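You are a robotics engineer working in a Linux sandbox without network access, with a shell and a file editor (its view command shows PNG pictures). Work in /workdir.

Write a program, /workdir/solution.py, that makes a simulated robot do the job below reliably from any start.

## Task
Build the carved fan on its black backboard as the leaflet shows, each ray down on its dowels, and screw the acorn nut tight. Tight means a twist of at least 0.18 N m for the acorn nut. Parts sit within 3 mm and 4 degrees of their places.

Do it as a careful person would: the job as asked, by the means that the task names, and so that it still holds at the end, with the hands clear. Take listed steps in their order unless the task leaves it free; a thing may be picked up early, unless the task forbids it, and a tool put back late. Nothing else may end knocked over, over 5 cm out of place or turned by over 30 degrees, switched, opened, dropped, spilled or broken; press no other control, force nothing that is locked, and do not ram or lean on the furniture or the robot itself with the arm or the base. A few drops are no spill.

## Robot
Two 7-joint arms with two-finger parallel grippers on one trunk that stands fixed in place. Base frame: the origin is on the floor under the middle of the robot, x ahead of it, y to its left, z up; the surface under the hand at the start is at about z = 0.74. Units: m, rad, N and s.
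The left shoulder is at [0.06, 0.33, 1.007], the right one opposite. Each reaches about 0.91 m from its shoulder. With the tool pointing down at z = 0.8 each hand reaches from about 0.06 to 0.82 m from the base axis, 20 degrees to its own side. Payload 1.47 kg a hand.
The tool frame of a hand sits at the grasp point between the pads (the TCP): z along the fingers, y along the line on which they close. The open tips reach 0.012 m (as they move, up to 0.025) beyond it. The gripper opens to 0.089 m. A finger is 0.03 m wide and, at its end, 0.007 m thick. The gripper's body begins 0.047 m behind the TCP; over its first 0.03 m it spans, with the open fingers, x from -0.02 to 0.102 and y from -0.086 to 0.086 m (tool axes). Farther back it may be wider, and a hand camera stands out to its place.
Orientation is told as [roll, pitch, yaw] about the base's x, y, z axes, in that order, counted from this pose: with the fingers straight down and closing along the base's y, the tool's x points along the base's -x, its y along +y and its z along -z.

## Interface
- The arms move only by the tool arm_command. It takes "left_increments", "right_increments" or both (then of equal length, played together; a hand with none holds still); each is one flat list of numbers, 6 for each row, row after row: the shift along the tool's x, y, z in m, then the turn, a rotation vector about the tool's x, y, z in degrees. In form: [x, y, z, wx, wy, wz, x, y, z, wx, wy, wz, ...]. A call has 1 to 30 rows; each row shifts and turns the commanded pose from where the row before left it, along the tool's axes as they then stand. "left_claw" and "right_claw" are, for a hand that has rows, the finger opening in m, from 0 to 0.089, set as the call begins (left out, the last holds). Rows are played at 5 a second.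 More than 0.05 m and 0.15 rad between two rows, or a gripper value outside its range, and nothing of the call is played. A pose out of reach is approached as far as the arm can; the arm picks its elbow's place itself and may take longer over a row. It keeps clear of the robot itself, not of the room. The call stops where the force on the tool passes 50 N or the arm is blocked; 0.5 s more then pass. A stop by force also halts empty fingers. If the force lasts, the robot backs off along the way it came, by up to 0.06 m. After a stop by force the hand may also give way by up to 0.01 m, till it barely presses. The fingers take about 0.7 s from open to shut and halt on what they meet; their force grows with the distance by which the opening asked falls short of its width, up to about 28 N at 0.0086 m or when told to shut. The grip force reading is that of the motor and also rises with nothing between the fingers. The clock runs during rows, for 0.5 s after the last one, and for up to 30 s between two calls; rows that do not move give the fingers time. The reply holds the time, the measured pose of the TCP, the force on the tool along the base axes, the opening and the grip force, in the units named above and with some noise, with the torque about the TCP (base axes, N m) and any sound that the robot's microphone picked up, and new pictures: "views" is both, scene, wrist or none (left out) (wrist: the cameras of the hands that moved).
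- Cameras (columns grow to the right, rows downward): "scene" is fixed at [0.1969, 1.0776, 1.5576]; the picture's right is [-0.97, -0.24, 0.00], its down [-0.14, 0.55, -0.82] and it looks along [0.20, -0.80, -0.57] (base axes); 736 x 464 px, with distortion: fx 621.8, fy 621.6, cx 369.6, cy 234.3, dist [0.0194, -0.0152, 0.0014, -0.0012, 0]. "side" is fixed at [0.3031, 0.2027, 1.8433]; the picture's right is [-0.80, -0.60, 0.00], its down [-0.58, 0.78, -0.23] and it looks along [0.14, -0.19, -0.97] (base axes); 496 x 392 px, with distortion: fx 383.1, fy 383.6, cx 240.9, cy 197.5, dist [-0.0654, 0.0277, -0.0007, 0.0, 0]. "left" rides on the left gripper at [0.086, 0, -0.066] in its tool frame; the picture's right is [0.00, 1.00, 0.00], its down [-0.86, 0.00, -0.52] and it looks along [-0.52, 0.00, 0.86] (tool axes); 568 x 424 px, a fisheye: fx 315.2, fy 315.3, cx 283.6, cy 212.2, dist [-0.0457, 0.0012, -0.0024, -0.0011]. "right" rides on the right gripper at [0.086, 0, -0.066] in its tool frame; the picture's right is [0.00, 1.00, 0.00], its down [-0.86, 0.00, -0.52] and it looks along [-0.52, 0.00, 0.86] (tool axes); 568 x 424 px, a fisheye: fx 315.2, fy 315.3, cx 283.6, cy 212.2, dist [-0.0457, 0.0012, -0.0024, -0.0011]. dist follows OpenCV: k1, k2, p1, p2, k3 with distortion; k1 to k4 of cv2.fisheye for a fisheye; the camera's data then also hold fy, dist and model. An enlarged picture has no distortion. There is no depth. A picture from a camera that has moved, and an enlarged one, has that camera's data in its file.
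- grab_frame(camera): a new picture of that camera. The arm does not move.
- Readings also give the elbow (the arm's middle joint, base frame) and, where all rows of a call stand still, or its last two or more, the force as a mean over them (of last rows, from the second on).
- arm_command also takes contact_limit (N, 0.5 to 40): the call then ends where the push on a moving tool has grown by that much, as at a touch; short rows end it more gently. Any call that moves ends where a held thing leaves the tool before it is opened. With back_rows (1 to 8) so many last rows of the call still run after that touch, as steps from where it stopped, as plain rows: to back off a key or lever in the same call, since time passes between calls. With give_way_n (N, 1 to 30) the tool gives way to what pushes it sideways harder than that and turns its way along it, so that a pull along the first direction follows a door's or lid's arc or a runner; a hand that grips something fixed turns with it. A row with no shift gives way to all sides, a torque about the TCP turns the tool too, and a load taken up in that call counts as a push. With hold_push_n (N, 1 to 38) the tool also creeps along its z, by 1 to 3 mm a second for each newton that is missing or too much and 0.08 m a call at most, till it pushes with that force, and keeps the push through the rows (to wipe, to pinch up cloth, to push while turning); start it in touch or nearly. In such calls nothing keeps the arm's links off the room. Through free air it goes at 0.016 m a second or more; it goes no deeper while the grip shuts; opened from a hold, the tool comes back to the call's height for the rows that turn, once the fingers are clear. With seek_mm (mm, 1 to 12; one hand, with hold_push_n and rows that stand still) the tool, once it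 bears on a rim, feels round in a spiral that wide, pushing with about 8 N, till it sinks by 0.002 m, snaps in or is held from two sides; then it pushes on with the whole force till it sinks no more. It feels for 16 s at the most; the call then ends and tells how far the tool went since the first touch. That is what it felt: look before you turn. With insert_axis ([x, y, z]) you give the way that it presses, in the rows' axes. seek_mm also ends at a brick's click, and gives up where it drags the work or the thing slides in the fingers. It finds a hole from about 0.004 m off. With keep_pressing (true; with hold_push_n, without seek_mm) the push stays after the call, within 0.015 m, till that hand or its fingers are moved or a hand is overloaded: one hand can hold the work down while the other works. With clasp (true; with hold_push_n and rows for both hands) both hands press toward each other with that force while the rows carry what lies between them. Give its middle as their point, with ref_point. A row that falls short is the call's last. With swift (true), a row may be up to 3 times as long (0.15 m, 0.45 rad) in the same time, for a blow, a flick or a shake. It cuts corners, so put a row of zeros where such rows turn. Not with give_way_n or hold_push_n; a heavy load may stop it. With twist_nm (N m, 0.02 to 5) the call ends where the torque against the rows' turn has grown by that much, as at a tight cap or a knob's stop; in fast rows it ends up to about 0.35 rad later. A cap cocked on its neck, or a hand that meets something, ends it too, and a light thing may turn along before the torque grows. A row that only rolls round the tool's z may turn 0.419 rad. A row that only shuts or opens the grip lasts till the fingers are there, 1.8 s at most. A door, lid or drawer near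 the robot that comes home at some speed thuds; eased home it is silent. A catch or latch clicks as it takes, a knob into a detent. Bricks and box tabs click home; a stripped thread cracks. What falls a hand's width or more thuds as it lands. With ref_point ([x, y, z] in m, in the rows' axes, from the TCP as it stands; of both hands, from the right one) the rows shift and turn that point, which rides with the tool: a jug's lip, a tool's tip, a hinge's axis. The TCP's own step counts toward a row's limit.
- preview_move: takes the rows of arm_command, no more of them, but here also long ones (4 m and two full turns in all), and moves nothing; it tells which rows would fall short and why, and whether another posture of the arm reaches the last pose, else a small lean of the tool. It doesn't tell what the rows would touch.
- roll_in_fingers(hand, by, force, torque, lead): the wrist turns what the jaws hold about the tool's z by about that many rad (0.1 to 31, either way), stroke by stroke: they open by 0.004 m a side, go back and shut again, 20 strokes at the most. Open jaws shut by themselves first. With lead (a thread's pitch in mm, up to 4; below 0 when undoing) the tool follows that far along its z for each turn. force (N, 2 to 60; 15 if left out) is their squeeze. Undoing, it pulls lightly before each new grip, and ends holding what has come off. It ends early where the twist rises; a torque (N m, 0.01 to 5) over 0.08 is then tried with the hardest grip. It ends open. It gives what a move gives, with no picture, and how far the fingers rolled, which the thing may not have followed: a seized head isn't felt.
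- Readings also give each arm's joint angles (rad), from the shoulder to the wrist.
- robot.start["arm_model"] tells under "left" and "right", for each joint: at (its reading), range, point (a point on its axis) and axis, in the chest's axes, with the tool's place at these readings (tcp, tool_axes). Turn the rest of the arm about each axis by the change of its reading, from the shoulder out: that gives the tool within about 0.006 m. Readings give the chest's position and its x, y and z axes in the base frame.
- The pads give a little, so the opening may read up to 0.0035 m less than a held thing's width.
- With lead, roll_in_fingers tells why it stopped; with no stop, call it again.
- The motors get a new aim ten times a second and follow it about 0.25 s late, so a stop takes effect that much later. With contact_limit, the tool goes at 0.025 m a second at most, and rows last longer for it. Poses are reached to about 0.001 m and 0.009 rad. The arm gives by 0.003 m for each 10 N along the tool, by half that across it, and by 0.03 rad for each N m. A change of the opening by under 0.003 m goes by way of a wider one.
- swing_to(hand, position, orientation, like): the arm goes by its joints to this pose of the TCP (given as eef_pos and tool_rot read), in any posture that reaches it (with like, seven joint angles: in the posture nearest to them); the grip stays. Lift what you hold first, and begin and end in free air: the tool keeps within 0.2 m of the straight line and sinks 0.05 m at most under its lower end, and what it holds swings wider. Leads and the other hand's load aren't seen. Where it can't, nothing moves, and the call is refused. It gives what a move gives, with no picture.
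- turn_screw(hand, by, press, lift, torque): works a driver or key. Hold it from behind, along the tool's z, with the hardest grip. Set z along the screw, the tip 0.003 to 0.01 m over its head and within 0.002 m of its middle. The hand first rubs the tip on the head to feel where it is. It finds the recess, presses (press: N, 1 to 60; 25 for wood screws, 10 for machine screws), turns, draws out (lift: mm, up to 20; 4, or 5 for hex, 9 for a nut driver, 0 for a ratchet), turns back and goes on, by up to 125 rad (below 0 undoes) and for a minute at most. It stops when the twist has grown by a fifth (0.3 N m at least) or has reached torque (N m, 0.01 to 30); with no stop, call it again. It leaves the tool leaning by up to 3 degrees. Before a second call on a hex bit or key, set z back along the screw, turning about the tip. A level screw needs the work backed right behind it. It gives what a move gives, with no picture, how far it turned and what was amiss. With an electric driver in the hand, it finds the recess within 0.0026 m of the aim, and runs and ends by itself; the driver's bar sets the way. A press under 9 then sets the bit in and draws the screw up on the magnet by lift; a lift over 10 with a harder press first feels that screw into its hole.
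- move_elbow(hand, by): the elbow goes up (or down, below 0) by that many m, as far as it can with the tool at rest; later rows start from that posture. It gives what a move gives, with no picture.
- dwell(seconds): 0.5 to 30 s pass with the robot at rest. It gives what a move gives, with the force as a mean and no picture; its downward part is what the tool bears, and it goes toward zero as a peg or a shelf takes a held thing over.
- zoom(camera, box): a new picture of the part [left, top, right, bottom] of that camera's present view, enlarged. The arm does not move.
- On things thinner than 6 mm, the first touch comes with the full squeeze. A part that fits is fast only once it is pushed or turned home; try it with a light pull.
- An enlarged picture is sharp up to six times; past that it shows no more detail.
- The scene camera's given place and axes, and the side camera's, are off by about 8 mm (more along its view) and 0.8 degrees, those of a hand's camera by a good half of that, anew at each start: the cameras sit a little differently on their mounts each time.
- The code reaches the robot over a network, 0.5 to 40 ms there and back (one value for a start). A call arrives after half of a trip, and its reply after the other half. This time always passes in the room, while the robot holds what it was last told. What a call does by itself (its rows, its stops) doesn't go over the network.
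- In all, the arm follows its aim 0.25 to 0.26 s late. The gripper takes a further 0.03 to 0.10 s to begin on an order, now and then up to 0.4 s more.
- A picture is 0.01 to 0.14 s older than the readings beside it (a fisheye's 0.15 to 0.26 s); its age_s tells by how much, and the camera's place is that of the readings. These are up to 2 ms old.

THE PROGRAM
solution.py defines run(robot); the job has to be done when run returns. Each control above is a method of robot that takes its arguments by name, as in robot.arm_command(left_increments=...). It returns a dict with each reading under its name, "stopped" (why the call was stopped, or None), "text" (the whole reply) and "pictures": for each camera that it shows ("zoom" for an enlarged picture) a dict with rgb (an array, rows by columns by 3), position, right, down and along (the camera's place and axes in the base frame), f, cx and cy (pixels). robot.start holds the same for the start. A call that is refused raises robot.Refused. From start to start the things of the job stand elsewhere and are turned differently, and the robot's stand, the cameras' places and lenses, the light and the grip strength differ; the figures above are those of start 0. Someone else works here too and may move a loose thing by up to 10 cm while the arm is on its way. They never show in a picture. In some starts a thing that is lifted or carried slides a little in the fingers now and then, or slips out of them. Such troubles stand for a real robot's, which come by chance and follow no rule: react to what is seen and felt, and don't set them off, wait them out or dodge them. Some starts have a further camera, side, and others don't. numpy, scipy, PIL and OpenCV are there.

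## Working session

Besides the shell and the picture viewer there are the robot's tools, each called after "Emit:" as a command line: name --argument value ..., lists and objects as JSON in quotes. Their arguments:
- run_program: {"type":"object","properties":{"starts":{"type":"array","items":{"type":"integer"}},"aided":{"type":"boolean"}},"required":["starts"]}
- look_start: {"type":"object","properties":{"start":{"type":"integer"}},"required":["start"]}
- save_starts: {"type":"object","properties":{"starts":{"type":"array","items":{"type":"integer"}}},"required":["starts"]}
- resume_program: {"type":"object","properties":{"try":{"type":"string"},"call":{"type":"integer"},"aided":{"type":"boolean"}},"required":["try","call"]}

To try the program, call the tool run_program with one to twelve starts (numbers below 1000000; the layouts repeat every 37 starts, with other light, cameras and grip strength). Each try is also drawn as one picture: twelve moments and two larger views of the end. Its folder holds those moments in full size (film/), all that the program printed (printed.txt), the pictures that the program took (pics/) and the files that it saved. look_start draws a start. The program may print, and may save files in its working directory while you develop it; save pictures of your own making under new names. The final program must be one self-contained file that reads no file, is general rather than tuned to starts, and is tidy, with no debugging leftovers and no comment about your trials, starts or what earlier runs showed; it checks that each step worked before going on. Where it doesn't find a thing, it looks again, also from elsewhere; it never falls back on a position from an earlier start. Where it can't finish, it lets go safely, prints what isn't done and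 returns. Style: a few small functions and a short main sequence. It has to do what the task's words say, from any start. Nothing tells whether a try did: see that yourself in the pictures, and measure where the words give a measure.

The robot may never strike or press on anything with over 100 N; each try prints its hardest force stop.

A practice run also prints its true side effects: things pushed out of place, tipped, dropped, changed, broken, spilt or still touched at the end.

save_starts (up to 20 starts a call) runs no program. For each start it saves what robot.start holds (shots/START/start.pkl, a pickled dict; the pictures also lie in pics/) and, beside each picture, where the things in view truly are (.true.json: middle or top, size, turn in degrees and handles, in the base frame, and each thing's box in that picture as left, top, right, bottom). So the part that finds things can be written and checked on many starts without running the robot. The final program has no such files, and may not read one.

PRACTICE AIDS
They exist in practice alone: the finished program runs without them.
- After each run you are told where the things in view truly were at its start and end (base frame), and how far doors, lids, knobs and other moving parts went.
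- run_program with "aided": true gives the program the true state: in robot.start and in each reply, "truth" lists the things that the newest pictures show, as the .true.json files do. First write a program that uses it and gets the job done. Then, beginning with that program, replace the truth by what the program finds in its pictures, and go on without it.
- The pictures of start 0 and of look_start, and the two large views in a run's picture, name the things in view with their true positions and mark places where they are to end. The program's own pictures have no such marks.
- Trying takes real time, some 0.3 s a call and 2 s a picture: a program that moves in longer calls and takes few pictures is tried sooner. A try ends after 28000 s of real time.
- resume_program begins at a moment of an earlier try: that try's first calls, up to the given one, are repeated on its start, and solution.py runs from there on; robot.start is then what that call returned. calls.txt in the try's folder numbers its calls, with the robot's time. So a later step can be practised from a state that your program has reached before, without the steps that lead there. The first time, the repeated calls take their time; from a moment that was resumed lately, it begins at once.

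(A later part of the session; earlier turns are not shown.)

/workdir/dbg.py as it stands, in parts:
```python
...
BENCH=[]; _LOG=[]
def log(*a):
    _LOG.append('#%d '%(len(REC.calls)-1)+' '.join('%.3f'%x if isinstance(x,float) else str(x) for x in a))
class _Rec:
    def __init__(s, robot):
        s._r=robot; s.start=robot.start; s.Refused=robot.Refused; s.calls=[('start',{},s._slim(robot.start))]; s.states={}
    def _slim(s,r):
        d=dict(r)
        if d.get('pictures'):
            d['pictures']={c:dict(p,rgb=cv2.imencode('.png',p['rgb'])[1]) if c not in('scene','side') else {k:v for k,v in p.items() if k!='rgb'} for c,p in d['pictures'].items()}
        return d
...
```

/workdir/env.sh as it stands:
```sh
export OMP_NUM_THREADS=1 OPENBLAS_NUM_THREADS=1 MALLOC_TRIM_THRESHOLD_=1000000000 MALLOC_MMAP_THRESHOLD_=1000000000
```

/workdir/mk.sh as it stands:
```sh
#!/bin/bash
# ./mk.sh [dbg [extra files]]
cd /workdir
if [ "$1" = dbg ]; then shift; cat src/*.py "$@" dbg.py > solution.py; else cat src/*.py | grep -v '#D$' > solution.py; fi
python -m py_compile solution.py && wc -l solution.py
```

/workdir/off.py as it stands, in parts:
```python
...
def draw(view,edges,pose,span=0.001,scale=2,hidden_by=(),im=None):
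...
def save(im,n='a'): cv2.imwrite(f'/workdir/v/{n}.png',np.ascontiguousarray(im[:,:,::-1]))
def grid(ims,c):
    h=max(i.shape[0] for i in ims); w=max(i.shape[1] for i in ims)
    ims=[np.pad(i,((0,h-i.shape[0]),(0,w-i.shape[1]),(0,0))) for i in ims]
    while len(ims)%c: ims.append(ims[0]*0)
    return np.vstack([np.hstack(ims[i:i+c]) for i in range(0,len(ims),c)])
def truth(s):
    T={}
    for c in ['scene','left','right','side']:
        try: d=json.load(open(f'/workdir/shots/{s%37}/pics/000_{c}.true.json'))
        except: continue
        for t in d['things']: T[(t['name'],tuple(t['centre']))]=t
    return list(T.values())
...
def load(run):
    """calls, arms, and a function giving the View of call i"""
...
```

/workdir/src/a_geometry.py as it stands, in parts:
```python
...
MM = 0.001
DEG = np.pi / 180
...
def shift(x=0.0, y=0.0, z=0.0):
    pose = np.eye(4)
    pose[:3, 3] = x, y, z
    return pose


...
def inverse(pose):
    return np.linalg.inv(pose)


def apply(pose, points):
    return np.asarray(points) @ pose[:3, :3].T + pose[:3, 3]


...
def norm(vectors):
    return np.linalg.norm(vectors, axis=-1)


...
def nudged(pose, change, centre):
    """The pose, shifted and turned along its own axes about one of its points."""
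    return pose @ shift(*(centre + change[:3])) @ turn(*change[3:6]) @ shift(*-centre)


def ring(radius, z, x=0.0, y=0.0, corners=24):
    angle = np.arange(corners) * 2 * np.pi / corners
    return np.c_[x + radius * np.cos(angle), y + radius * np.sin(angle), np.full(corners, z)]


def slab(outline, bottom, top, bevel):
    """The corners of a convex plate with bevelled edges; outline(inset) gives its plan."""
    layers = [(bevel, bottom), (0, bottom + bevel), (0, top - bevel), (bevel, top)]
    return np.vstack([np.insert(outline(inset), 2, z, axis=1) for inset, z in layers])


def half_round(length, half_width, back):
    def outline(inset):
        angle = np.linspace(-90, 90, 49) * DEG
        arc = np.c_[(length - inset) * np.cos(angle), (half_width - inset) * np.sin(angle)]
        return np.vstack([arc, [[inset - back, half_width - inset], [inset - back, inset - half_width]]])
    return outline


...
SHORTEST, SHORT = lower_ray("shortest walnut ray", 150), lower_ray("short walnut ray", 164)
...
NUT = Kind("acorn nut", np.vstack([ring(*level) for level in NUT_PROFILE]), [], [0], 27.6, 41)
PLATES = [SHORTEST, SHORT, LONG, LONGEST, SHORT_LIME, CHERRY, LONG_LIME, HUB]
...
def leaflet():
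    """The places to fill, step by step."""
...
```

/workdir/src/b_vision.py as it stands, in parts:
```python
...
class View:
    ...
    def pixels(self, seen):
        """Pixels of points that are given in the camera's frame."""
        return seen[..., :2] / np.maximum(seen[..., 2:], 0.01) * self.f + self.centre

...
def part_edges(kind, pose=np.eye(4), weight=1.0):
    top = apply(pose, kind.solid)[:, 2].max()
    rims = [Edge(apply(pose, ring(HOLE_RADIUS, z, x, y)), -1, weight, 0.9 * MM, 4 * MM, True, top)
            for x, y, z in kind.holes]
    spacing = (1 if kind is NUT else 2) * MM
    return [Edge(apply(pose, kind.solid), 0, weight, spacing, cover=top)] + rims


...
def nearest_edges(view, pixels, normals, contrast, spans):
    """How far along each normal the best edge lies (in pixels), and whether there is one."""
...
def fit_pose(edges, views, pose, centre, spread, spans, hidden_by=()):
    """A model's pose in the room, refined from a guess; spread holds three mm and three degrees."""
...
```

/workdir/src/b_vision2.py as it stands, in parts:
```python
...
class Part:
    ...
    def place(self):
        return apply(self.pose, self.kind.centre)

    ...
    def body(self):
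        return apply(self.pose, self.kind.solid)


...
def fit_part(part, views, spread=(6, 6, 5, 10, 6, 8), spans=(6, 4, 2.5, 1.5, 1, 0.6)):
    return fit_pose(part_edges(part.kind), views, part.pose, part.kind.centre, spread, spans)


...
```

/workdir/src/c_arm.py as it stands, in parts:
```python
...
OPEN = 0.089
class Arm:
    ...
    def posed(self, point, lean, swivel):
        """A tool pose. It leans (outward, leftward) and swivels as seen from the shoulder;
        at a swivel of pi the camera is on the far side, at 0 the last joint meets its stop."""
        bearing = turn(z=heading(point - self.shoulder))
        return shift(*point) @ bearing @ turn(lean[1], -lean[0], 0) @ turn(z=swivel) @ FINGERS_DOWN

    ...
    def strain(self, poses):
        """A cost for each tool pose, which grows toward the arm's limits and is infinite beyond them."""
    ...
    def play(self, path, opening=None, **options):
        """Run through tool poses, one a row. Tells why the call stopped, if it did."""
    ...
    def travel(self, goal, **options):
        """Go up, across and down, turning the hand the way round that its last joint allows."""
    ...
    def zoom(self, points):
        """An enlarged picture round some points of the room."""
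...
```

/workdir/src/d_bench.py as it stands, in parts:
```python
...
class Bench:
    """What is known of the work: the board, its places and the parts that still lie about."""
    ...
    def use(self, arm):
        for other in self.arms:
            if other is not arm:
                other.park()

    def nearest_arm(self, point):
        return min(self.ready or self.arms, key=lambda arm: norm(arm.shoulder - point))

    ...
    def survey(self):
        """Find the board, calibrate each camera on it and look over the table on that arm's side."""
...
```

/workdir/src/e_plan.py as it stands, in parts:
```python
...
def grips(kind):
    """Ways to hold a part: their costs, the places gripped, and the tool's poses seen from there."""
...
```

View /workdir/v/a.png

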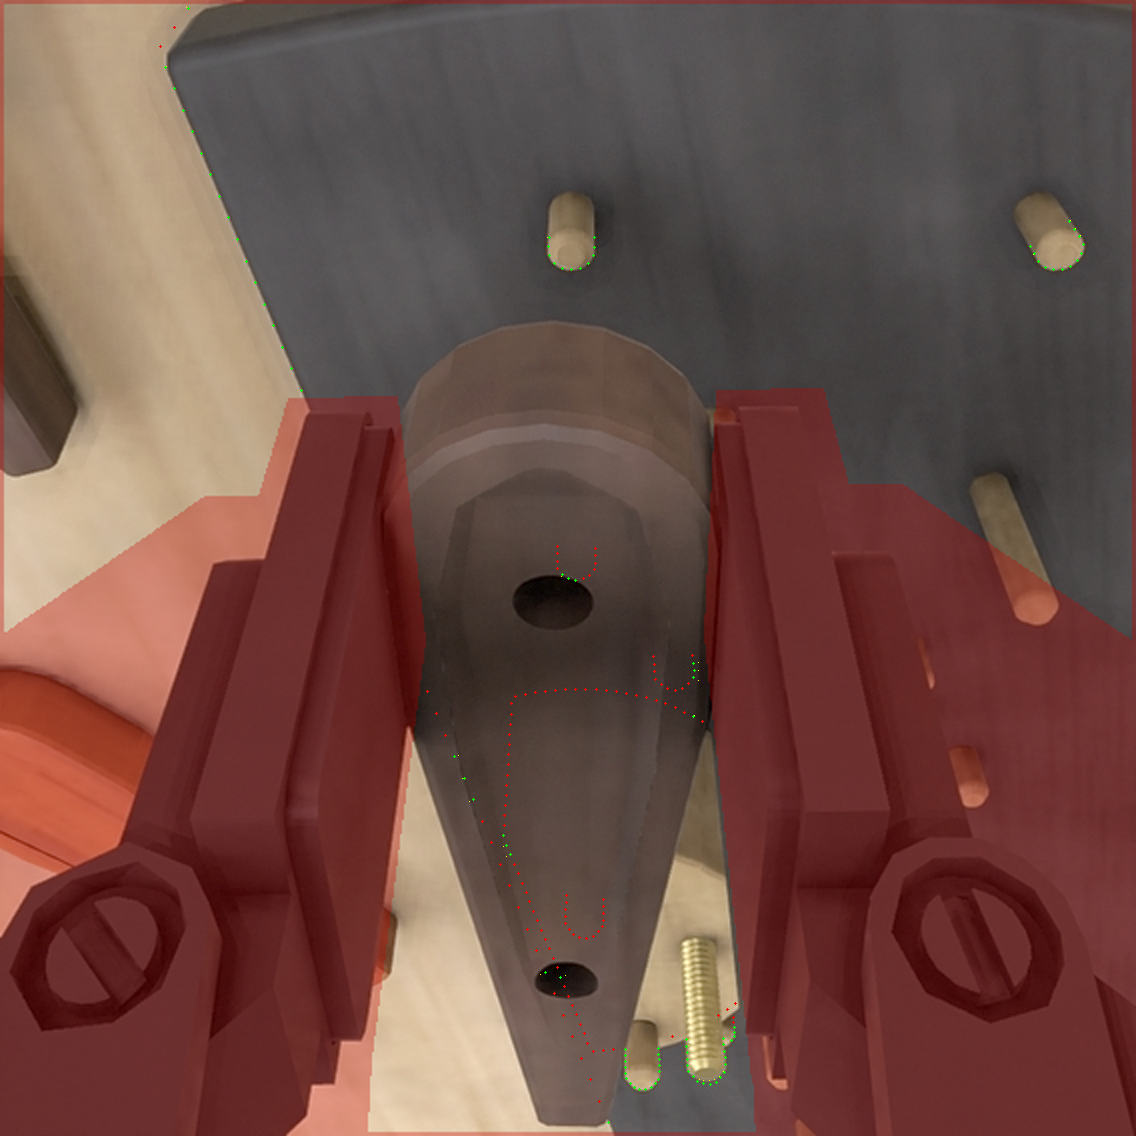

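```bash
cd /workdir; . env.sh; for r in 004_start0 005_start0 006_start0; do ls runs/$r/pics | grep -c png; ls runs/$r; done; cat > t_x.py <<'E'
from off import *
C,arms,view,board=load('008_start8')
v=view(55); a=arms['left']
S=pickle.load(open('runs/008_start8/states.pkl','rb'))
costs,places,tools=grips(SHORTEST)
k=np.argmin(costs); held=inverse(places[k]@tools[k]); print(held)
fit=fit_pose(part_edges(SHORTEST,held),[v],a.pose,np.array([0,0,.018]),(5,1.5,3,1.5,6,4),(4,2.5,1.5,1,.6))
print(fit.change*([1000]*3+[1/DEG]*3))
im=draw(v,part_edges(SHORTEST,held),fit.pose,scale=4)
save(np.hstack([im[600:1450,700:1500],im[1422:2272,700:1500]]))
E
python t_x.py
```

```text
14
calls.txt
film
film.png
log.pkl
pics
printed.txt
solution.py
48
calls.txt
film
film.png
log.pkl
pics
printed.txt
solution.py
14
calls.txt
film
film.png
log.pkl
pics
printed.txt
solution.py
[[ 1.    0.    0.   -0.13]
 [-0.   -1.    0.   -0.  ]
 [-0.   -0.   -1.    0.03]
 [ 0.    0.    0.    1.  ]]
[-2.21 -0.2   2.29 -0.52 -0.71  0.18]
```

View /workdir/v/a.png

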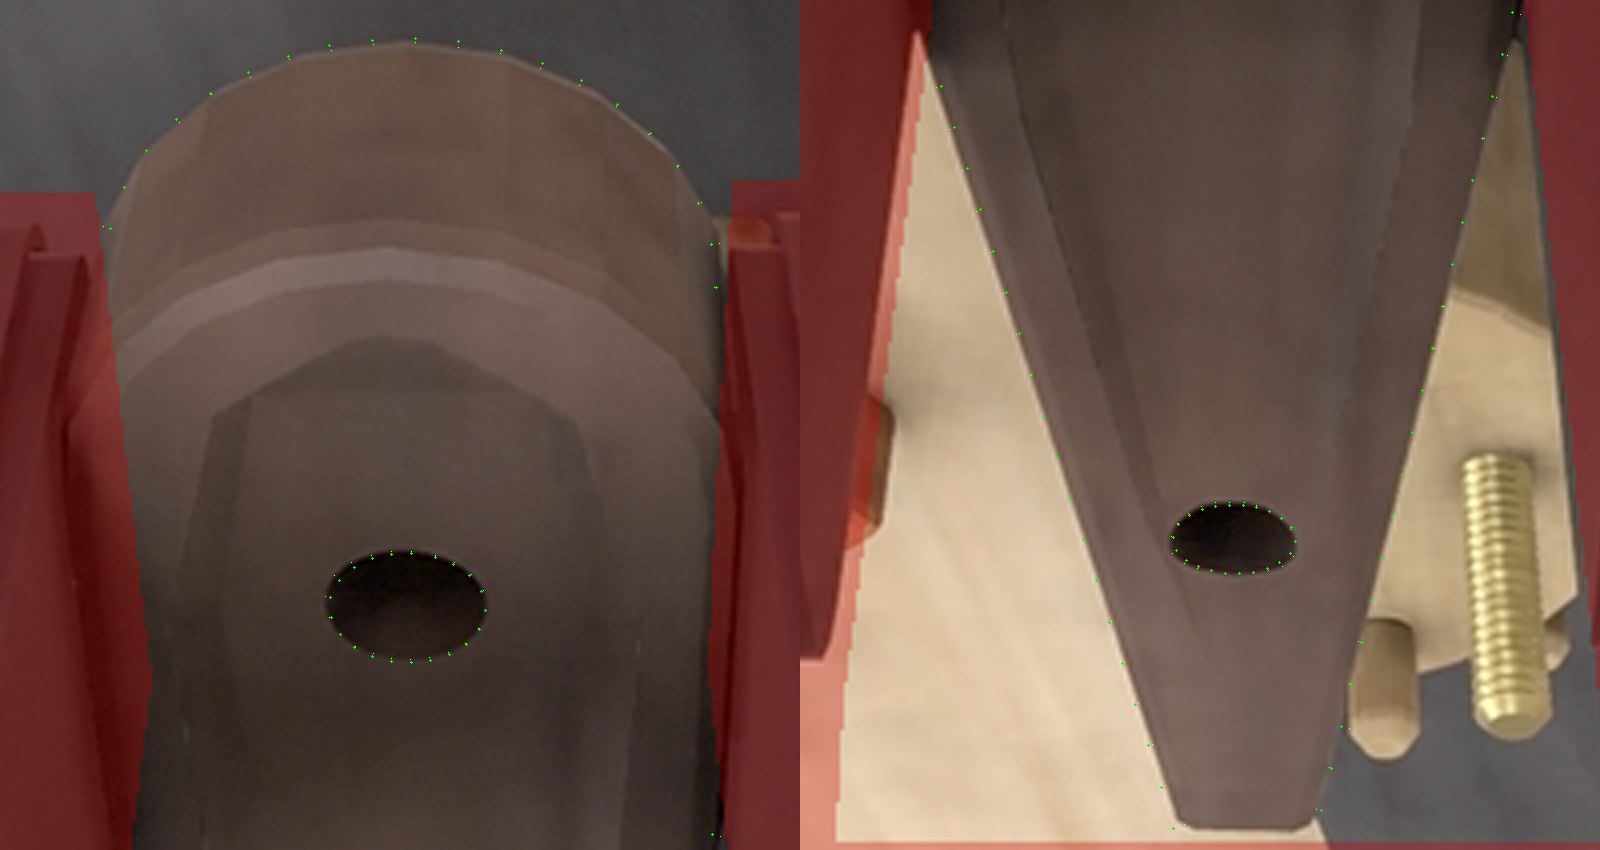

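```bash
cd /workdir; cat > mkresume.py <<'E'
"""python mkresume.py RUN CALL [body.py] -> resume.py: extra file which rebuilds the Bench as it was after that call."""
import pickle,sys,base64,zlib,numpy as np
run,call=sys.argv[1],int(sys.argv[2])
C=pickle.load(open(f'runs/{run}/calls.pkl','rb')); S=pickle.load(open(f'runs/{run}/states.pkl','rb'))
cal=pickle.load(open(f'runs/{run}/cal.pkl','rb'))
base=C[0][2].get('_base',0)
k=call-base
st=S[min(i for i in S if i>k)] if any(i>k for i in S) else S[max(S)]
start=dict(C[0][2]); start['pictures']={c:{a:b for a,b in p.items() if a!='rgb'} for c,p in start['pictures'].items() if c in('left','right')}
start.pop('truth',None); start['_base']=call
reading=next(C[j][2] for j in range(k,-1,-1) if 'left_width' in C[j][2]); reading={a:b for a,b in reading.items() if a not in('pictures','truth')}
def plain(o):
    if isinstance(o,np.ndarray): return ('nd',o.dtype.str,o.shape,o.tobytes())
    if isinstance(o,np.generic): return o.item()
    if isinstance(o,dict): return {a:plain(b) for a,b in o.items()}
    if isinstance(o,(list,tuple)): return [plain(b) for b in o]
    return o
blob=base64.b64encode(zlib.compress(pickle.dumps(plain((start,reading,st,cal[2],cal[3]))))).decode()
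open('resume.py','w').write(f'''

_BLOB="{blob}"
def _restore(o):
    if isinstance(o,tuple): return np.frombuffer(o[3],o[1]).reshape(o[2]).copy()
    if isinstance(o,dict): return {{a:_restore(b) for a,b in o.items()}}
    if isinstance(o,list): return [_restore(b) for b in o]
    return o
import base64,zlib,pickle
RESUME=_restore(pickle.loads(zlib.decompress(base64.b64decode(_BLOB))))
for _p in RESUME[0]['pictures'].values(): _p['rgb']=np.zeros((424,568,3),np.uint8)
def _survey(self):
    start,reading,st,self.plain,self.seen_on_table=RESUME
    self.board=st['board']; kinds={{k.name:k for k in PLATES+[NUT]}}
    for s,f in zip(self.slots,st['filled']): s.filled=f
    self.parts=[Part(kinds[n],p,m) for n,p,m in st['parts']]
    for a,m in zip(self.arms,st['mounts']): a.mount=m; a.reading=reading; a.aim=a.pose
    self.ready=[a for s in st['ready'] for a in self.arms if a.side==s]; self.last_seen=self.middle
Bench.survey=_survey
''')
E
python - <<'E'
s=open('/workdir/dbg.py').read()
s=s.replace("s._r=robot; s.start=robot.start; s.Refused=robot.Refused; s.calls=[('start',{},s._slim(robot.start))]","s._r=robot; s.start=RESUME[0] if 'RESUME' in globals() else robot.start; s.base=s.start.get('_base',0); s.Refused=robot.Refused; s.calls=[('start',{},s._slim(s.start))]")
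s=s.replace("'#%d '%(len(REC.calls)-1)","'#%d '%(len(REC.calls)-1+REC.base)")
open('/workdir/dbg.py','w').write(s)
E
cat > x_shape.py <<'E'

def run(robot):
    bench=Bench(robot); BENCH.append(bench); bench.survey()
    def shoot(name,point,body,arm,dist):
        for swivel,slant in ((180,0),(180,50),(180,28),(90,45),(270,45),(130,30),(230,30)):
            sight = arm.mount[:3,:3] @ [0,-np.sin(12*DEG),np.cos(12*DEG)]
            best=None
            for outward,aside in itertools.product(range(-30,51,10),range(-30,31,10)):
                pose=arm.posed(point,np.array([outward,aside])*DEG,swivel*DEG)
                pose=pose@shift(*-(arm.mount[:3,3]+dist*sight))
                if pose[2,3]>0.835:
                    c=abs(np.arccos(-pose[2,:3]@sight)/DEG-slant)/10+np.hypot(outward,aside)/60+arm.strain(pose)
                    if best is None or c<best[0]: best=c,pose
            if best is None or not np.isfinite(best[0]): continue
            bench.use(arm); arm.travel(best[1],opening=OPEN); arm.play([arm.aim]); arm.zoom(body); log('shot',name,arm.side)
    done=set()
    for part in sorted(bench.parts,key=lambda p:(p.place[1]<0,norm(p.place[:2]))):
        if part.kind in done: continue
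        done.add(part.kind)
        shoot(part.kind.name,part.place,part.body,bench.nearest_arm(part.place),0.19)
    for x,y in ((.02,0),(.09,.06),(.09,-.06)):
        p=apply(bench.board,[x,y,.02])
        shoot('board',p,apply(bench.board,ring(.075 if y else .045,.02,x,y)),bench.arms[0],0.19)
E
. env.sh; python mkresume.py 008_start8 37 && ./mk.sh dbg resume.py x_shape.py; head -45 runs/008_start8/calls.txt | tail -12
```

```text
1268 solution.py
34 79.2 s arm_command
35 79.2 s grab_frame
36 82.2 s arm_command
37 82.3 s grab_frame
38 86.9 s arm_command
39 89.7 s arm_command
40 89.7 s grab_frame
41 95.4 s arm_command
42 95.4 s zoom
43 97.0 s arm_command
44 99.5 s arm_command
45 100.4 s arm_command
```

Emit:
resume_program --try "008_start8" --call 37

```text
start 8: the program ran to its end; ended at 460 s after 255 calls; force stops 0; side effects: none; picture: runs/009_start8/film.png
truly, at the start (base frame, m): half-round backboard middle [0.61, -0.02, 0.774], turned -90.0 degrees; shortest walnut ray middle [0.633, 0.177, 0.756], turned 0.0 degrees; short walnut ray middle [0.64, 0.299, 0.756], turned 0.0 degrees; long walnut ray middle [0.487, 0.238, 0.756], turned 0.0 degrees; longest walnut ray middle [0.494, 0.36, 0.756], turned 0.0 degrees; long walnut ray middle [0.487, 0.299, 0.756], turned 0.0 degrees; short walnut ray middle [0.444, 0.136, 0.754], turned 95.0 degrees; shortest walnut ray middle [0.633, 0.238, 0.756], turned 0.0 degrees; short lime ray middle [0.643, -0.29, 0.756], turned 13.0 degrees; middle cherry ray middle [0.429, -0.032, 0.747], turned 122.0 degrees; long lime ray middle [0.478, -0.403, 0.756], turned 0.0 degrees; long lime ray middle [0.478, -0.341, 0.756], turned 0.0 degrees; middle cherry ray middle [0.471, -0.279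, 0.756], turned 0.0 degrees; short lime ray middle [0.604, -0.217, 0.756], turned 0.0 degrees; half-round hub middle [0.555, -0.527, 0.746], turned -40.0 degrees; acorn nut middle [0.629, -0.372, 0.765], turned 89.0 degrees
truly, at the end (base frame, m): half-round backboard middle [0.61, -0.02, 0.774], turned -90.0 degrees; shortest walnut ray middle [0.633, 0.177, 0.756], turned 0.0 degrees; short walnut ray middle [0.64, 0.299, 0.756], turned 0.0 degrees; long walnut ray middle [0.487, 0.238, 0.756], turned 0.0 degrees; longest walnut ray middle [0.494, 0.36, 0.756], turned 0.0 degrees; long walnut ray middle [0.487, 0.299, 0.756], turned 0.0 degrees; short walnut ray middle [0.444, 0.136, 0.754], turned 95.0 degrees; shortest walnut ray middle [0.633, 0.238, 0.756], turned 0.0 degrees; short lime ray middle [0.643, -0.29, 0.756], turned 13.0 degrees; middle cherry ray middle [0.429, -0.032, 0.747], turned 122.0 degrees; long lime ray middle [0.478, -0.403, 0.756], turned 0.0 degrees; long lime ray middle [0.478, -0.341, 0.756], turned 0.0 degrees; middle cherry ray middle [0.471, -0.279, 0.756], turned 0.0 degrees; short lime ray middle [0.604, -0.217, 0.756], turned 0.0 degrees; half-round hub middle [0.555, -0.527, 0.746], turned -40.0 degrees; acorn nut middle [0.629, -0.372, 0.765], turned 89.0 degrees
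real 523 cpu 7
```

```bash
cd /workdir; . env.sh; cat > t_shape.py <<'E'
from off import *
from scipy.optimize import least_squares
C,arms,view,board=load('009_start8')
S=pickle.load(open('runs/009_start8/states.pkl','rb'))[1]
shots=[l.split() for l in open('runs/009_start8/log.txt') if ' shot ' in l]
V={}
for s in shots: V.setdefault(' '.join(s[2:-1]),[]).append(int(s[0][1:])-37)
kinds={k.name:k for k in PLATES+[NUT]}
if __name__=='__main__':
    print({k:len(v) for k,v in V.items()})
    ims=[]
    for n in ('short lime ray','hub','acorn nut'):
        for i in V[n][:4]: ims.append(cv2.resize(view(i).rgb.astype(np.uint8),(400,400)) if view(i).rgb.shape[0]==view(i).rgb.shape[1] else view(i).rgb.astype(np.uint8)[:400,:400])
    save(grid(ims,4))
E
python t_shape.py
```

```text
{'short walnut ray': 7, 'long walnut ray': 7, 'longest walnut ray': 7, 'shortest walnut ray': 7, 'middle cherry ray': 7, 'long lime ray': 7, 'short lime ray': 7, 'acorn nut': 7, 'hub': 7, 'board': 21}
```

View /workdir/v/a.png

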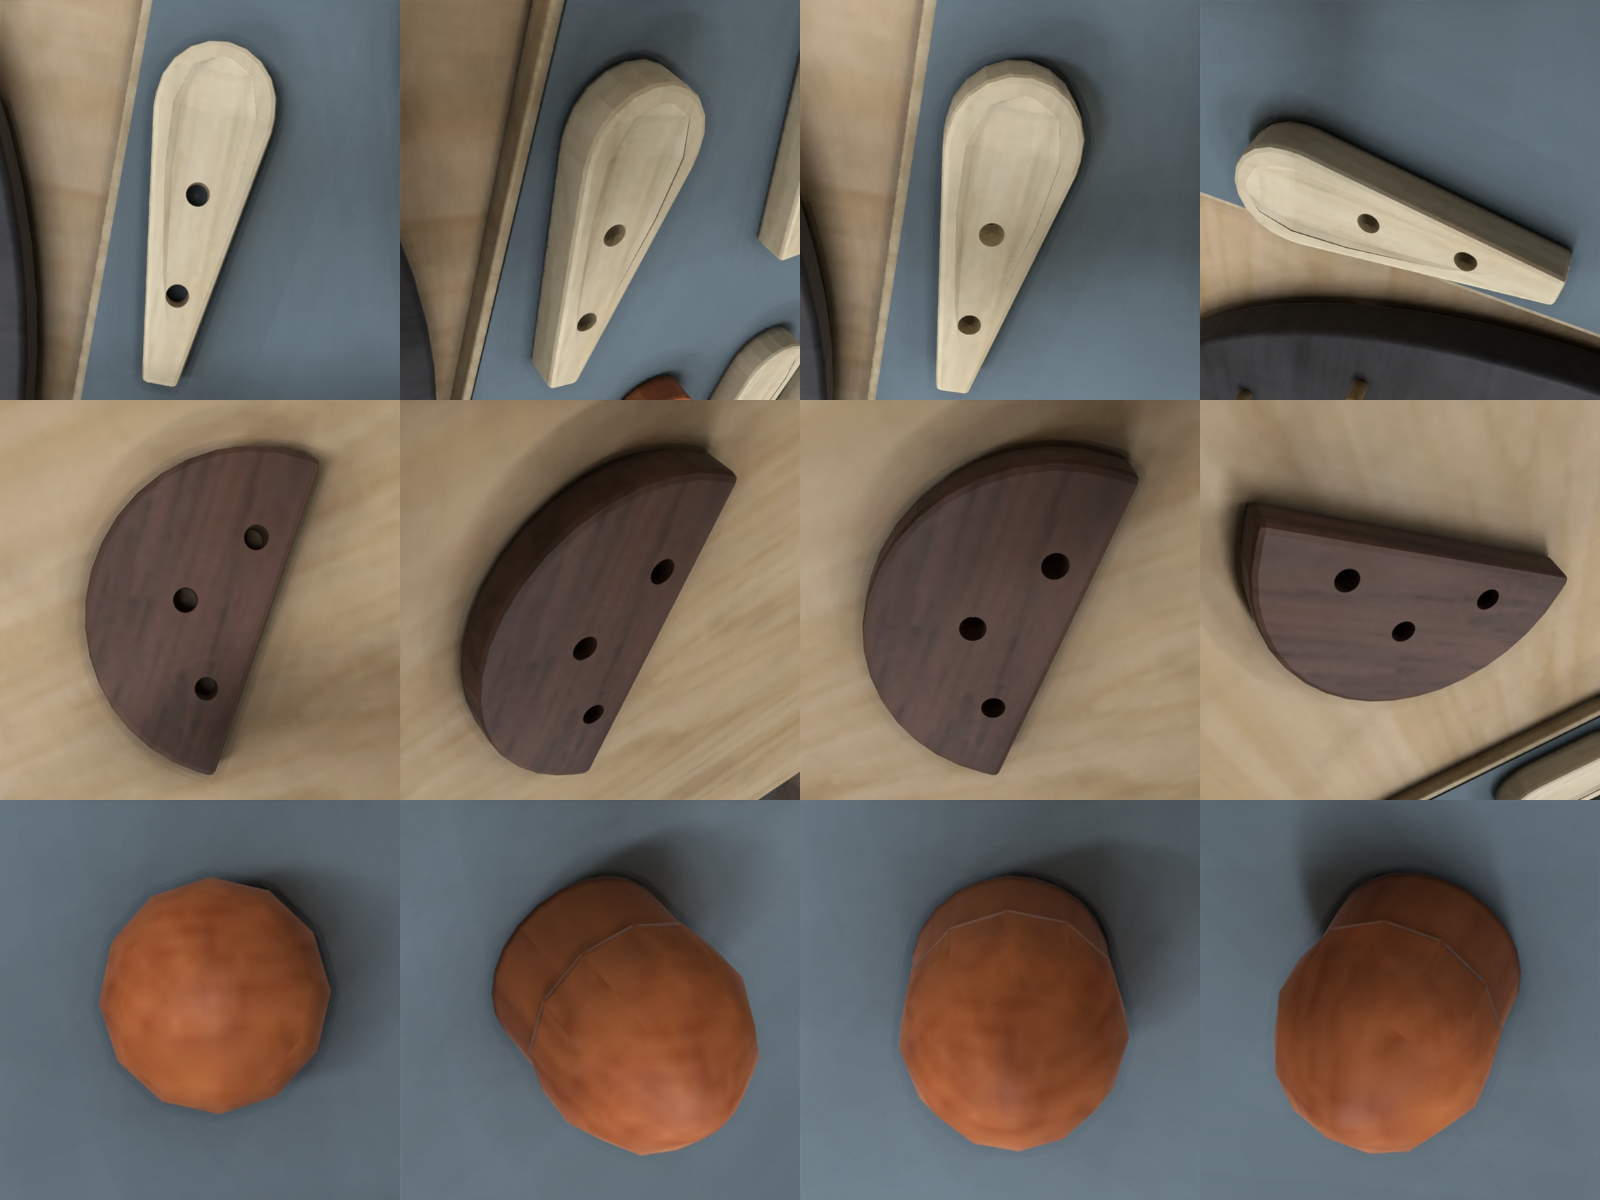

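```bash
cd /workdir; . env.sh; cat > t_bundle.py <<'E'
from t_shape import *
def samples(corners,view,tc,spacing):
    seen=apply(tc,corners); pixels=view.pixels(seen)
    hull=cv2.convexHull(pixels.astype(np.float32),returnPoints=False).ravel(); hull=np.r_[hull,hull[0]]
    sides=np.diff(pixels[hull],axis=0); L=norm(sides)+1e-9; ends=np.r_[0,np.cumsum(L)]
    step=spacing*view.f/norm(seen.mean(0)); along=np.arange(step/2,ends[-1],step); side=np.searchsorted(ends,along)-1
    sh=(along-ends[side])/L[side]; near,far=seen[hull[side],2],seen[hull[side+1],2]; sh=sh*near/(sh*near+(1-sh)*far)
    return hull[side],hull[side+1],sh,np.c_[sides[side,1],-sides[side,0]]/L[side,None]
def bundle(objs,P,sig,build,rounds=(2,1.2,.8,.6,.6),pose_sig=(3,3,3,3,3,3),cam=(.35,.06),quiet=False):
    """objs: name-> (pose, views); build(name,P)-> list of (corners,contrast,spacing,floor)"""
    names=list(P); n=len(names); x=np.zeros(n+6*len(objs)+6*sum(len(v) for _,v in objs.values())+12)
    prior=np.r_[[sig.get(k,1.) for k in names],np.tile(np.multiply(pose_sig,[MM]*3+[DEG]*3),len(objs)),np.tile([cam[0]*MM]*3+[cam[1]*DEG]*3,sum(len(v) for _,v in objs.values())),np.tile([2*MM]*3+[.3*DEG]*3,2)]
    idx={}; k=n+6*len(objs)
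    for oi,(o,(pose,vs)) in enumerate(objs.items()):
        for vi,v in enumerate(vs): idx[o,vi]=np.r_[np.arange(n),n+6*oi+np.arange(6),k+np.arange(6),len(x)-12+6*(v.arm.side=='right')+np.arange(6)]; k+=6
    def params(y): return {a:P[a]+y[i] for i,a in enumerate(names)}
    def tcam(o,v,y,cen): return inverse(nudged(v.pose,y[n+6:n+12]+y[n+12:],np.zeros(3)))@nudged(objs[o][0],y[n:n+6],cen)
    for span in rounds:
        H=np.diag(1/prior**2); g=x/prior**2; allr=[]
        for (o,vi),ii in idx.items():
            v=objs[o][1][vi]; y=x[ii]; E=build(o,params(y)); cen=build(o,P)[0][0].mean(0); tc=tcam(o,v,y,cen); M=[]
            for corners,contrast,spacing,floor in E:
                a,b,sh,nm=samples(corners,v,tc,spacing); pts=corners[a]*(1-sh[:,None])+corners[b]*sh[:,None]; seen=apply(tc,pts); px=v.pixels(seen); pix=seen[:,2]/v.f
                if len(px)==0: M.append(None); continue
                off,found=nearest_edges(v,px,nm,np.full(len(px),contrast),np.maximum(span*MM/pix,1.6)); found&=pts[:,2]>floor
                M.append((a[found],b[found],sh[found,None],nm[found],(px+off[:,None]*nm)[found],pix[found]))
            def res(y):
                E=build(o,params(y)); tc=tcam(o,v,y,cen)
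                return np.concatenate([((v.pixels(apply(tc,e[0][m[0]]*(1-m[2])+e[0][m[1]]*m[2]))-m[4])*m[3]).sum(1)*m[5] for e,m in zip(E,M) if m is not None])
            r=res(y); J=np.array([(res(y+d)-r)/d.sum() for d in np.diag(prior[ii]*1e-2)]).T
            s=max(span/5,.12)*MM; w=1/(s**2+r**2)/4*(s**2/(s**2+r**2))
            H[np.ix_(ii,ii)]+=J.T@(J*w[:,None]); g[ii]+=J.T@(w*r); allr.append(r)
        x=x-np.linalg.solve(H,g); r=np.concatenate(allr); print('span',span,'median res mm %.3f n %d'%(np.median(abs(r))*1000,len(r)))
    sd=np.sqrt(np.diag(np.linalg.inv(H)))
    print(' '.join('%s=%.3f(%.2f)'%(a,P[a]+x[i],sd[i]) for i,a in enumerate(names)))
    for oi,o in enumerate(objs):
        cen=build(o,P)[0][0].mean(0); p=nudged(objs[o][0],x[n+6*oi:n+6*oi+6],cen); print(o,apply(p,cen*[1,1,0])*1000,p[2,:2]/DEG)
    print('mount',x[-12:]*1000); c=x[n+6*len(objs):-12].reshape(-1,6); print('cam rms',c.std(0)*1000)
    return params(x[:n])
def petal2(end,hw,slope,root):
    def outline(inset):
        angle=np.linspace(-90,90,9)*DEG; half=hw-inset; r=root+inset
        arc=np.c_[end-hw+half*np.cos(angle),half*np.sin(angle)]
        side=np.array([[min(hw/slope,end-hw-.01),min(hw,(end-hw)*slope)-inset],[r,r*slope-inset]])
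        return np.vstack([arc,side,side[::-1]*[1,-1]])
    return outline
def plate(outline,h,r,low):
    return np.vstack([np.insert(outline(i),2,z,axis=1) for i,z in ((low,0),(0,low),(0,h-r),(.293*r,h-.293*r),(r,h))])*MM
ENDS={'shortest walnut ray':150,'short walnut ray':164,'long walnut ray':178,'longest walnut ray':192,'short lime ray':136,'middle cherry ray':150,'long lime ray':164}
def objs_for(names):
    O={}
    for n in names:
        vs=[view(i) for i in V[n]]; best=None
        for nm,p,m in S['parts']:
            if nm==n:
                f=fit_part(Part(kinds[n],p),vs[:3])
                if best is None or f.count>best.count: best=f
        O[n]=(best.pose,vs)
    return O
if __name__=='__main__':
    for group,P in (('walnut',dict(hw=14,slope=122.8,h1=70,z1=13.6,z2=13)),('upper',dict(hw=17,slope=148.4,h1=64,z1=13.6,z2=13))):
        names=[n for n in ENDS if ('walnut' in n)==(group=='walnut')]
        P.update(root=36,h=14,r=2,low=.6,hr=3.4); P.update({'e%d'%ENDS[n]:0 for n in names}); P.update({'o%d'%ENDS[n]:0 for n in names})
        def build(o,p):
            e=ENDS[o]; x2=(e-22 if group=='walnut' else e/2+26)+p['o%d'%e]
            return [(plate(petal2(e+p['e%d'%e],p['hw'],p['slope']/1000,p['root']),p['h'],p['r'],p['low']),0,2*MM,-1),
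                    (ring(p['hr'],p['z1'],p['h1'])*MM,-1,.9*MM,-1),(ring(p['hr'],p['z2'],x2)*MM,-1,.9*MM,-1)]
        bundle(objs_for(names),P,dict(slope=4,h1=.001,low=.4,h=.5),build)
E
time python t_bundle.py
```

```text
span 2 median res mm 0.246 n 5445
span 1.2 median res mm 0.119 n 5466
span 0.8 median res mm 0.081 n 5462
span 0.6 median res mm 0.062 n 5369
span 0.6 median res mm 0.056 n 5335
hw=14.001(0.04) slope=121.607(0.27) h1=70.000(0.00) z1=13.845(0.29) z2=11.991(0.29) root=35.950(0.09) h=13.825(0.29) r=1.110(0.17) low=0.872(0.28) hr=3.473(0.01) e150=0.046(0.22) e164=0.231(0.25) e178=0.212(0.29) e192=0.543(0.32) o150=0.037(0.16) o164=0.204(0.20) o178=0.206(0.24) o192=0.522(0.27)
shortest walnut ray [662.56 177.   748.58] [ 0.11 -0.64]
short walnut ray [441.21 169.01 750.68] [6.86 0.06]
long walnut ray [521.76 238.   748.27] [ 0.03 -0.23]
longest walnut ray [531.27 359.94 748.14] [ 0.07 -0.21]
mount [-0.17  0.31 -0.36  0.51  0.9  -5.21  0.    0.    0.    0.    0.    0.  ]
cam rms [0.11 0.13 0.15 0.23 0.21 0.25]
span 2 median res mm 0.195 n 3664
span 1.2 median res mm 0.080 n 3686
span 0.8 median res mm 0.056 n 3699
span 0.6 median res mm 0.044 n 3699
span 0.6 median res mm 0.039 n 3701
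hw=17.252(0.05) slope=149.429(0.32) h1=64.000(0.00) z1=13.590(0.29) z2=12.043(0.29) root=35.880(0.09) h=13.851(0.29) r=1.553(0.18) low=0.895(0.28) hr=3.492(0.02) e136=0.486(0.23) e150=0.635(0.27) e164=0.763(0.31) o136=0.141(0.11) o150=0.215(0.13) o164=0.346(0.15)
short lime ray [ 629.72 -216.08  749.01] [0.01 0.14]
middle cherry ray [414.22  -6.77 740.16] [0.04 0.38]
long lime ray [ 508.93 -340.08  748.99] [0.   0.33]
mount [ 0.    0.    0.    0.    0.    0.    0.23  0.05 -0.89 -0.63 -1.01  0.99]
cam rms [0.08 0.12 0.13 0.18 0.15 0.12]
real	0m14.450s
user	0m12.500s
sys	0m1.758s
```

```bash
cd /workdir; . env.sh; python - <<'E'
from off import *
for t in truth(8): print(t['name'],t['size'],t['foot_top_z'])
E
cat > t_b2.py <<'E'
from t_bundle import *
for group,P in (('walnut',dict(hw=14,slope=122,h1=70,z1=13.8,z2=12)),('upper',dict(hw=17.2,slope=149,h1=64,z1=13.6,z2=12))):
    names=[n for n in ENDS if ('walnut' in n)==(group=='walnut')]
    P.update(root=36,h=14,r=2,low=.6,hr=3.5,e=0)
    def build(o,p):
        e=ENDS[o]; x2=(e-22 if group=='walnut' else e/2+26)
        return [(plate(petal2(e+p['e'],p['hw'],p['slope']/1000,p['root']),p['h'],p['r'],p['low']),0,2*MM,-1),
                (ring(p['hr'],p['z1'],p['h1'])*MM,-1,.9*MM,-1),(ring(p['hr'],p['z2'],x2)*MM,-1,.9*MM,-1)]
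    bundle(objs_for(names),P,dict(slope=4,h1=.3,low=.4,h=.001),build,rounds=(1.2,.8,.6,.6,.6,.6))
P=dict(R=48.7,back=5,h=13,r=1.2,low=.8,px=6,py=23,sx=20,hr=3.5,sr=3.5)
def build(o,p):
    return [(plate(half_round(p['R'],p['R'],p['back']),p['h'],p['r'],p['low']),0,2*MM,-1)]+[(ring(r,p['h'],x,y)*MM,-1,.9*MM,-1) for r,x,y in ((p['hr'],p['px'],p['py']),(p['hr'],p['px'],-p['py']),(p['sr'],p['sx'],0))]
bundle(objs_for(['hub']),P,dict(px=.001),build,rounds=(1.2,.8,.6,.6,.6,.6))
P={}
for i,(r,z) in enumerate([(12.8, 0), (12.8,10.5),(13.8, 11), (13.8, 17.5), (12.3, 22), (8.4, 27.3), (4.5,30.5),(1.5, 32.5)]): P['r%d'%i]=r; P['z%d'%i]=z
def build(o,p): return [(np.vstack([ring(p['r%d'%i],p['z%d'%i]) for i in range(8)])*MM,0,1*MM,-1)]
bundle(objs_for(['acorn nut']),P,dict(z0=.001),build,rounds=(1.2,.8,.6,.6,.6,.6),pose_sig=(3,3,3,.1,.1,.1))
E
time python t_b2.py | grep -v ^span
```

```text
half-round backboard [0.316, 0.223, 0.068] [0.74, 0.807]
shortest walnut ray [0.114, 0.028, 0.014] [0.749, 0.763]
short walnut ray [0.128, 0.028, 0.014] [0.749, 0.763]
long walnut ray [0.142, 0.028, 0.014] [0.749, 0.763]
longest walnut ray [0.156, 0.028, 0.014] [0.749, 0.763]
long walnut ray [0.142, 0.028, 0.014] [0.749, 0.763]
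short walnut ray [0.128, 0.028, 0.014] [0.74, 0.769]
shortest walnut ray [0.114, 0.028, 0.014] [0.749, 0.763]
short lime ray [0.1, 0.034, 0.014] [0.749, 0.763]
middle cherry ray [0.114, 0.034, 0.014] [0.74, 0.754]
long lime ray [0.128, 0.034, 0.014] [0.749, 0.763]
long lime ray [0.128, 0.034, 0.014] [0.749, 0.763]
middle cherry ray [0.114, 0.034, 0.014] [0.749, 0.763]
short lime ray [0.1, 0.034, 0.014] [0.749, 0.763]
half-round hub [0.098, 0.054, 0.013] [0.74, 0.753]
acorn nut [0.028, 0.028, 0.033] [0.749, 0.782]
hw=13.981(0.02) slope=121.706(0.30) h1=69.982(0.11) z1=13.876(0.13) z2=11.973(0.13) root=35.961(0.15) h=14.000(0.00) r=1.414(0.18) low=0.967(0.11) hr=3.463(0.01) e=-0.023(0.05)
shortest walnut ray [662.65 177.   748.41] [ 0.07 -0.57]
short walnut ray [441.14 169.23 750.73] [ 6.88 -0.04]
long walnut ray [521.87 238.07 747.88] [-0.11 -0.18]
longest walnut ray [531.71 359.94 748.28] [ 0.04 -0.39]
mount [-0.18  0.23  0.11  0.5   1.39 -6.59  0.    0.    0.    0.    0.    0.  ]
cam rms [0.1  0.11 0.11 0.21 0.2  0.33]
hw=17.212(0.03) slope=149.481(0.34) h1=63.829(0.08) z1=13.658(0.12) z2=12.101(0.12) root=35.805(0.13) h=14.000(0.00) r=1.633(0.19) low=0.974(0.11) hr=3.490(0.01) e=0.284(0.10)
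short lime ray [ 629.93 -216.08  748.76] [0.02 0.09]
middle cherry ray [414.04  -6.54 740.06] [0.03 0.79]
long lime ray [ 509.31 -340.04  748.97] [-0.02  0.21]
mount [ 0.    0.    0.    0.    0.    0.    0.18 -0.06 -0.51 -0.77 -0.7   0.54]
cam rms [0.07 0.13 0.13 0.2  0.14 0.13]
R=48.992(0.30) back=4.975(0.08) h=12.662(0.69) r=1.961(0.10) low=1.177(0.69) px=6.000(0.00) py=23.069(0.15) sx=20.038(0.10) hr=3.555(0.03) sr=3.652(0.03)
hub [ 558.84 -520.8   740.13] [0.02 0.03]
mount [ 0.    0.    0.    0.    0.    0.    0.19 -0.11  0.05  0.1  -1.42  1.03]
cam rms [0.07 0.12 0.07 0.22 0.15 0.14]
r0=12.721(0.15) z0=-0.000(0.00) r1=12.800(1.00) z1=10.500(1.00) r2=13.598(0.14) z2=11.307(0.91) r3=13.766(0.14) z3=18.193(0.37) r4=12.439(0.25) z4=22.427(0.50) r5=9.301(0.47) z5=27.338(0.49) r6=4.779(0.82) z6=30.834(0.61) r7=1.500(1.00) z7=32.500(1.00)
acorn nut [ 629.49 -370.9   748.85] [ 2.1  -0.11]
mount [ 0.    0.    0.    0.    0.    0.   -0.15 -0.06  0.94  0.94  0.22  2.08]
cam rms [0.03 0.08 0.08 0.13 0.07 0.03]
real	0m16.947s
user	0m14.879s
sys	0m1.768s
```

```bash
cd /workdir; . env.sh; cat > t_b3.py <<'E'
from t_bundle import *
slots=[s for st in leaflet() for s in st]
P=dict(t1=10.2,t2=12.7,t3=24.2,t4=26.7,t5=38.2,t6=49.3,r=2.9,tip=1.8,ch=1.3,sr=2.9,stip=1.8,sx=20,px=6,py=23,r1=70,r3=64,BR=32,Bb=5,Bh=28,L=203,W=158,back=20,bev=1.5)
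def pg(x,y,top,r,tip,ch): return np.vstack([ring(tip,top,x,y,16),ring(r,top-ch,x,y,16),ring(r,top-8,x,y,16)])*MM
def build(o,p):
    E=[(slab(half_round(p['L'],p['W'],p['back']),-18,0,p['bev'])*MM,-1,4*MM,-1),(slab(half_round(p['BR'],p['BR'],p['Bb']),0,p['Bh'],.8)*MM,1,2*MM,.004)]
    for s in slots[:13]:
        up=s.kind.level>0; c,sn=np.cos(s.angle*DEG),np.sin(s.angle*DEG)
        for rr,t in ((p['r3'] if up else p['r1'],p['t3'] if up else p['t1']),(s.kind.holes[1,0]/MM,p['t4'] if up else p['t2'])):
            E.append((pg(rr*c,rr*sn,t,p['r'],p['tip'],p['ch']),1,1.2*MM,(t-6)*MM))
    for y in (1,-1): E.append((pg(p['px'],y*p['py'],p['t5'],p['r'],p['tip'],p['ch']),0,1.2*MM,.032))
    E.append((pg(p['sx'],0,p['t6'],p['sr'],p['stip'],p['ch']),0,1.2*MM,.043))
    return E
vs=[view(i) for i in V['board']]
bundle({'board':(S['board'],vs)},P,dict(r=.2,tip=.3,ch=.3,sr=.2,stip=.3,t1=1,t2=1,t3=1,t4=1,Bh=.01),build,rounds=(1.5,1.,.7,.6),pose_sig=(2,2,2,.2,.2,1))
E
time python t_b3.py
```

```text
span 1.5 median res mm 0.330 n 6855
span 1.0 median res mm 0.117 n 6743
span 0.7 median res mm 0.063 n 6614
span 0.6 median res mm 0.046 n 6575
t1=9.968(0.11) t2=12.476(0.12) t3=23.987(0.11) t4=26.484(0.12) t5=37.972(0.12) t6=48.756(0.15) r=2.997(0.01) tip=1.828(0.09) ch=1.369(0.09) sr=2.975(0.03) stip=1.744(0.15) sx=20.037(0.04) px=6.036(0.03) py=22.992(0.02) r1=69.995(0.02) r3=64.001(0.02) BR=32.004(0.02) Bb=5.058(0.04) Bh=28.001(0.01) L=202.536(0.05) W=157.577(0.04) back=19.668(0.05) bev=0.801(0.10)
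board [638.52 -19.79 758.35] [0.03 0.08]
mount [-0.1   0.2   0.27  1.24  0.15 -5.41  0.    0.    0.    0.    0.    0.  ]
cam rms [0.1  0.12 0.13 0.26 0.22 0.16]
real	0m22.241s
user	0m20.712s
sys	0m1.460s
```

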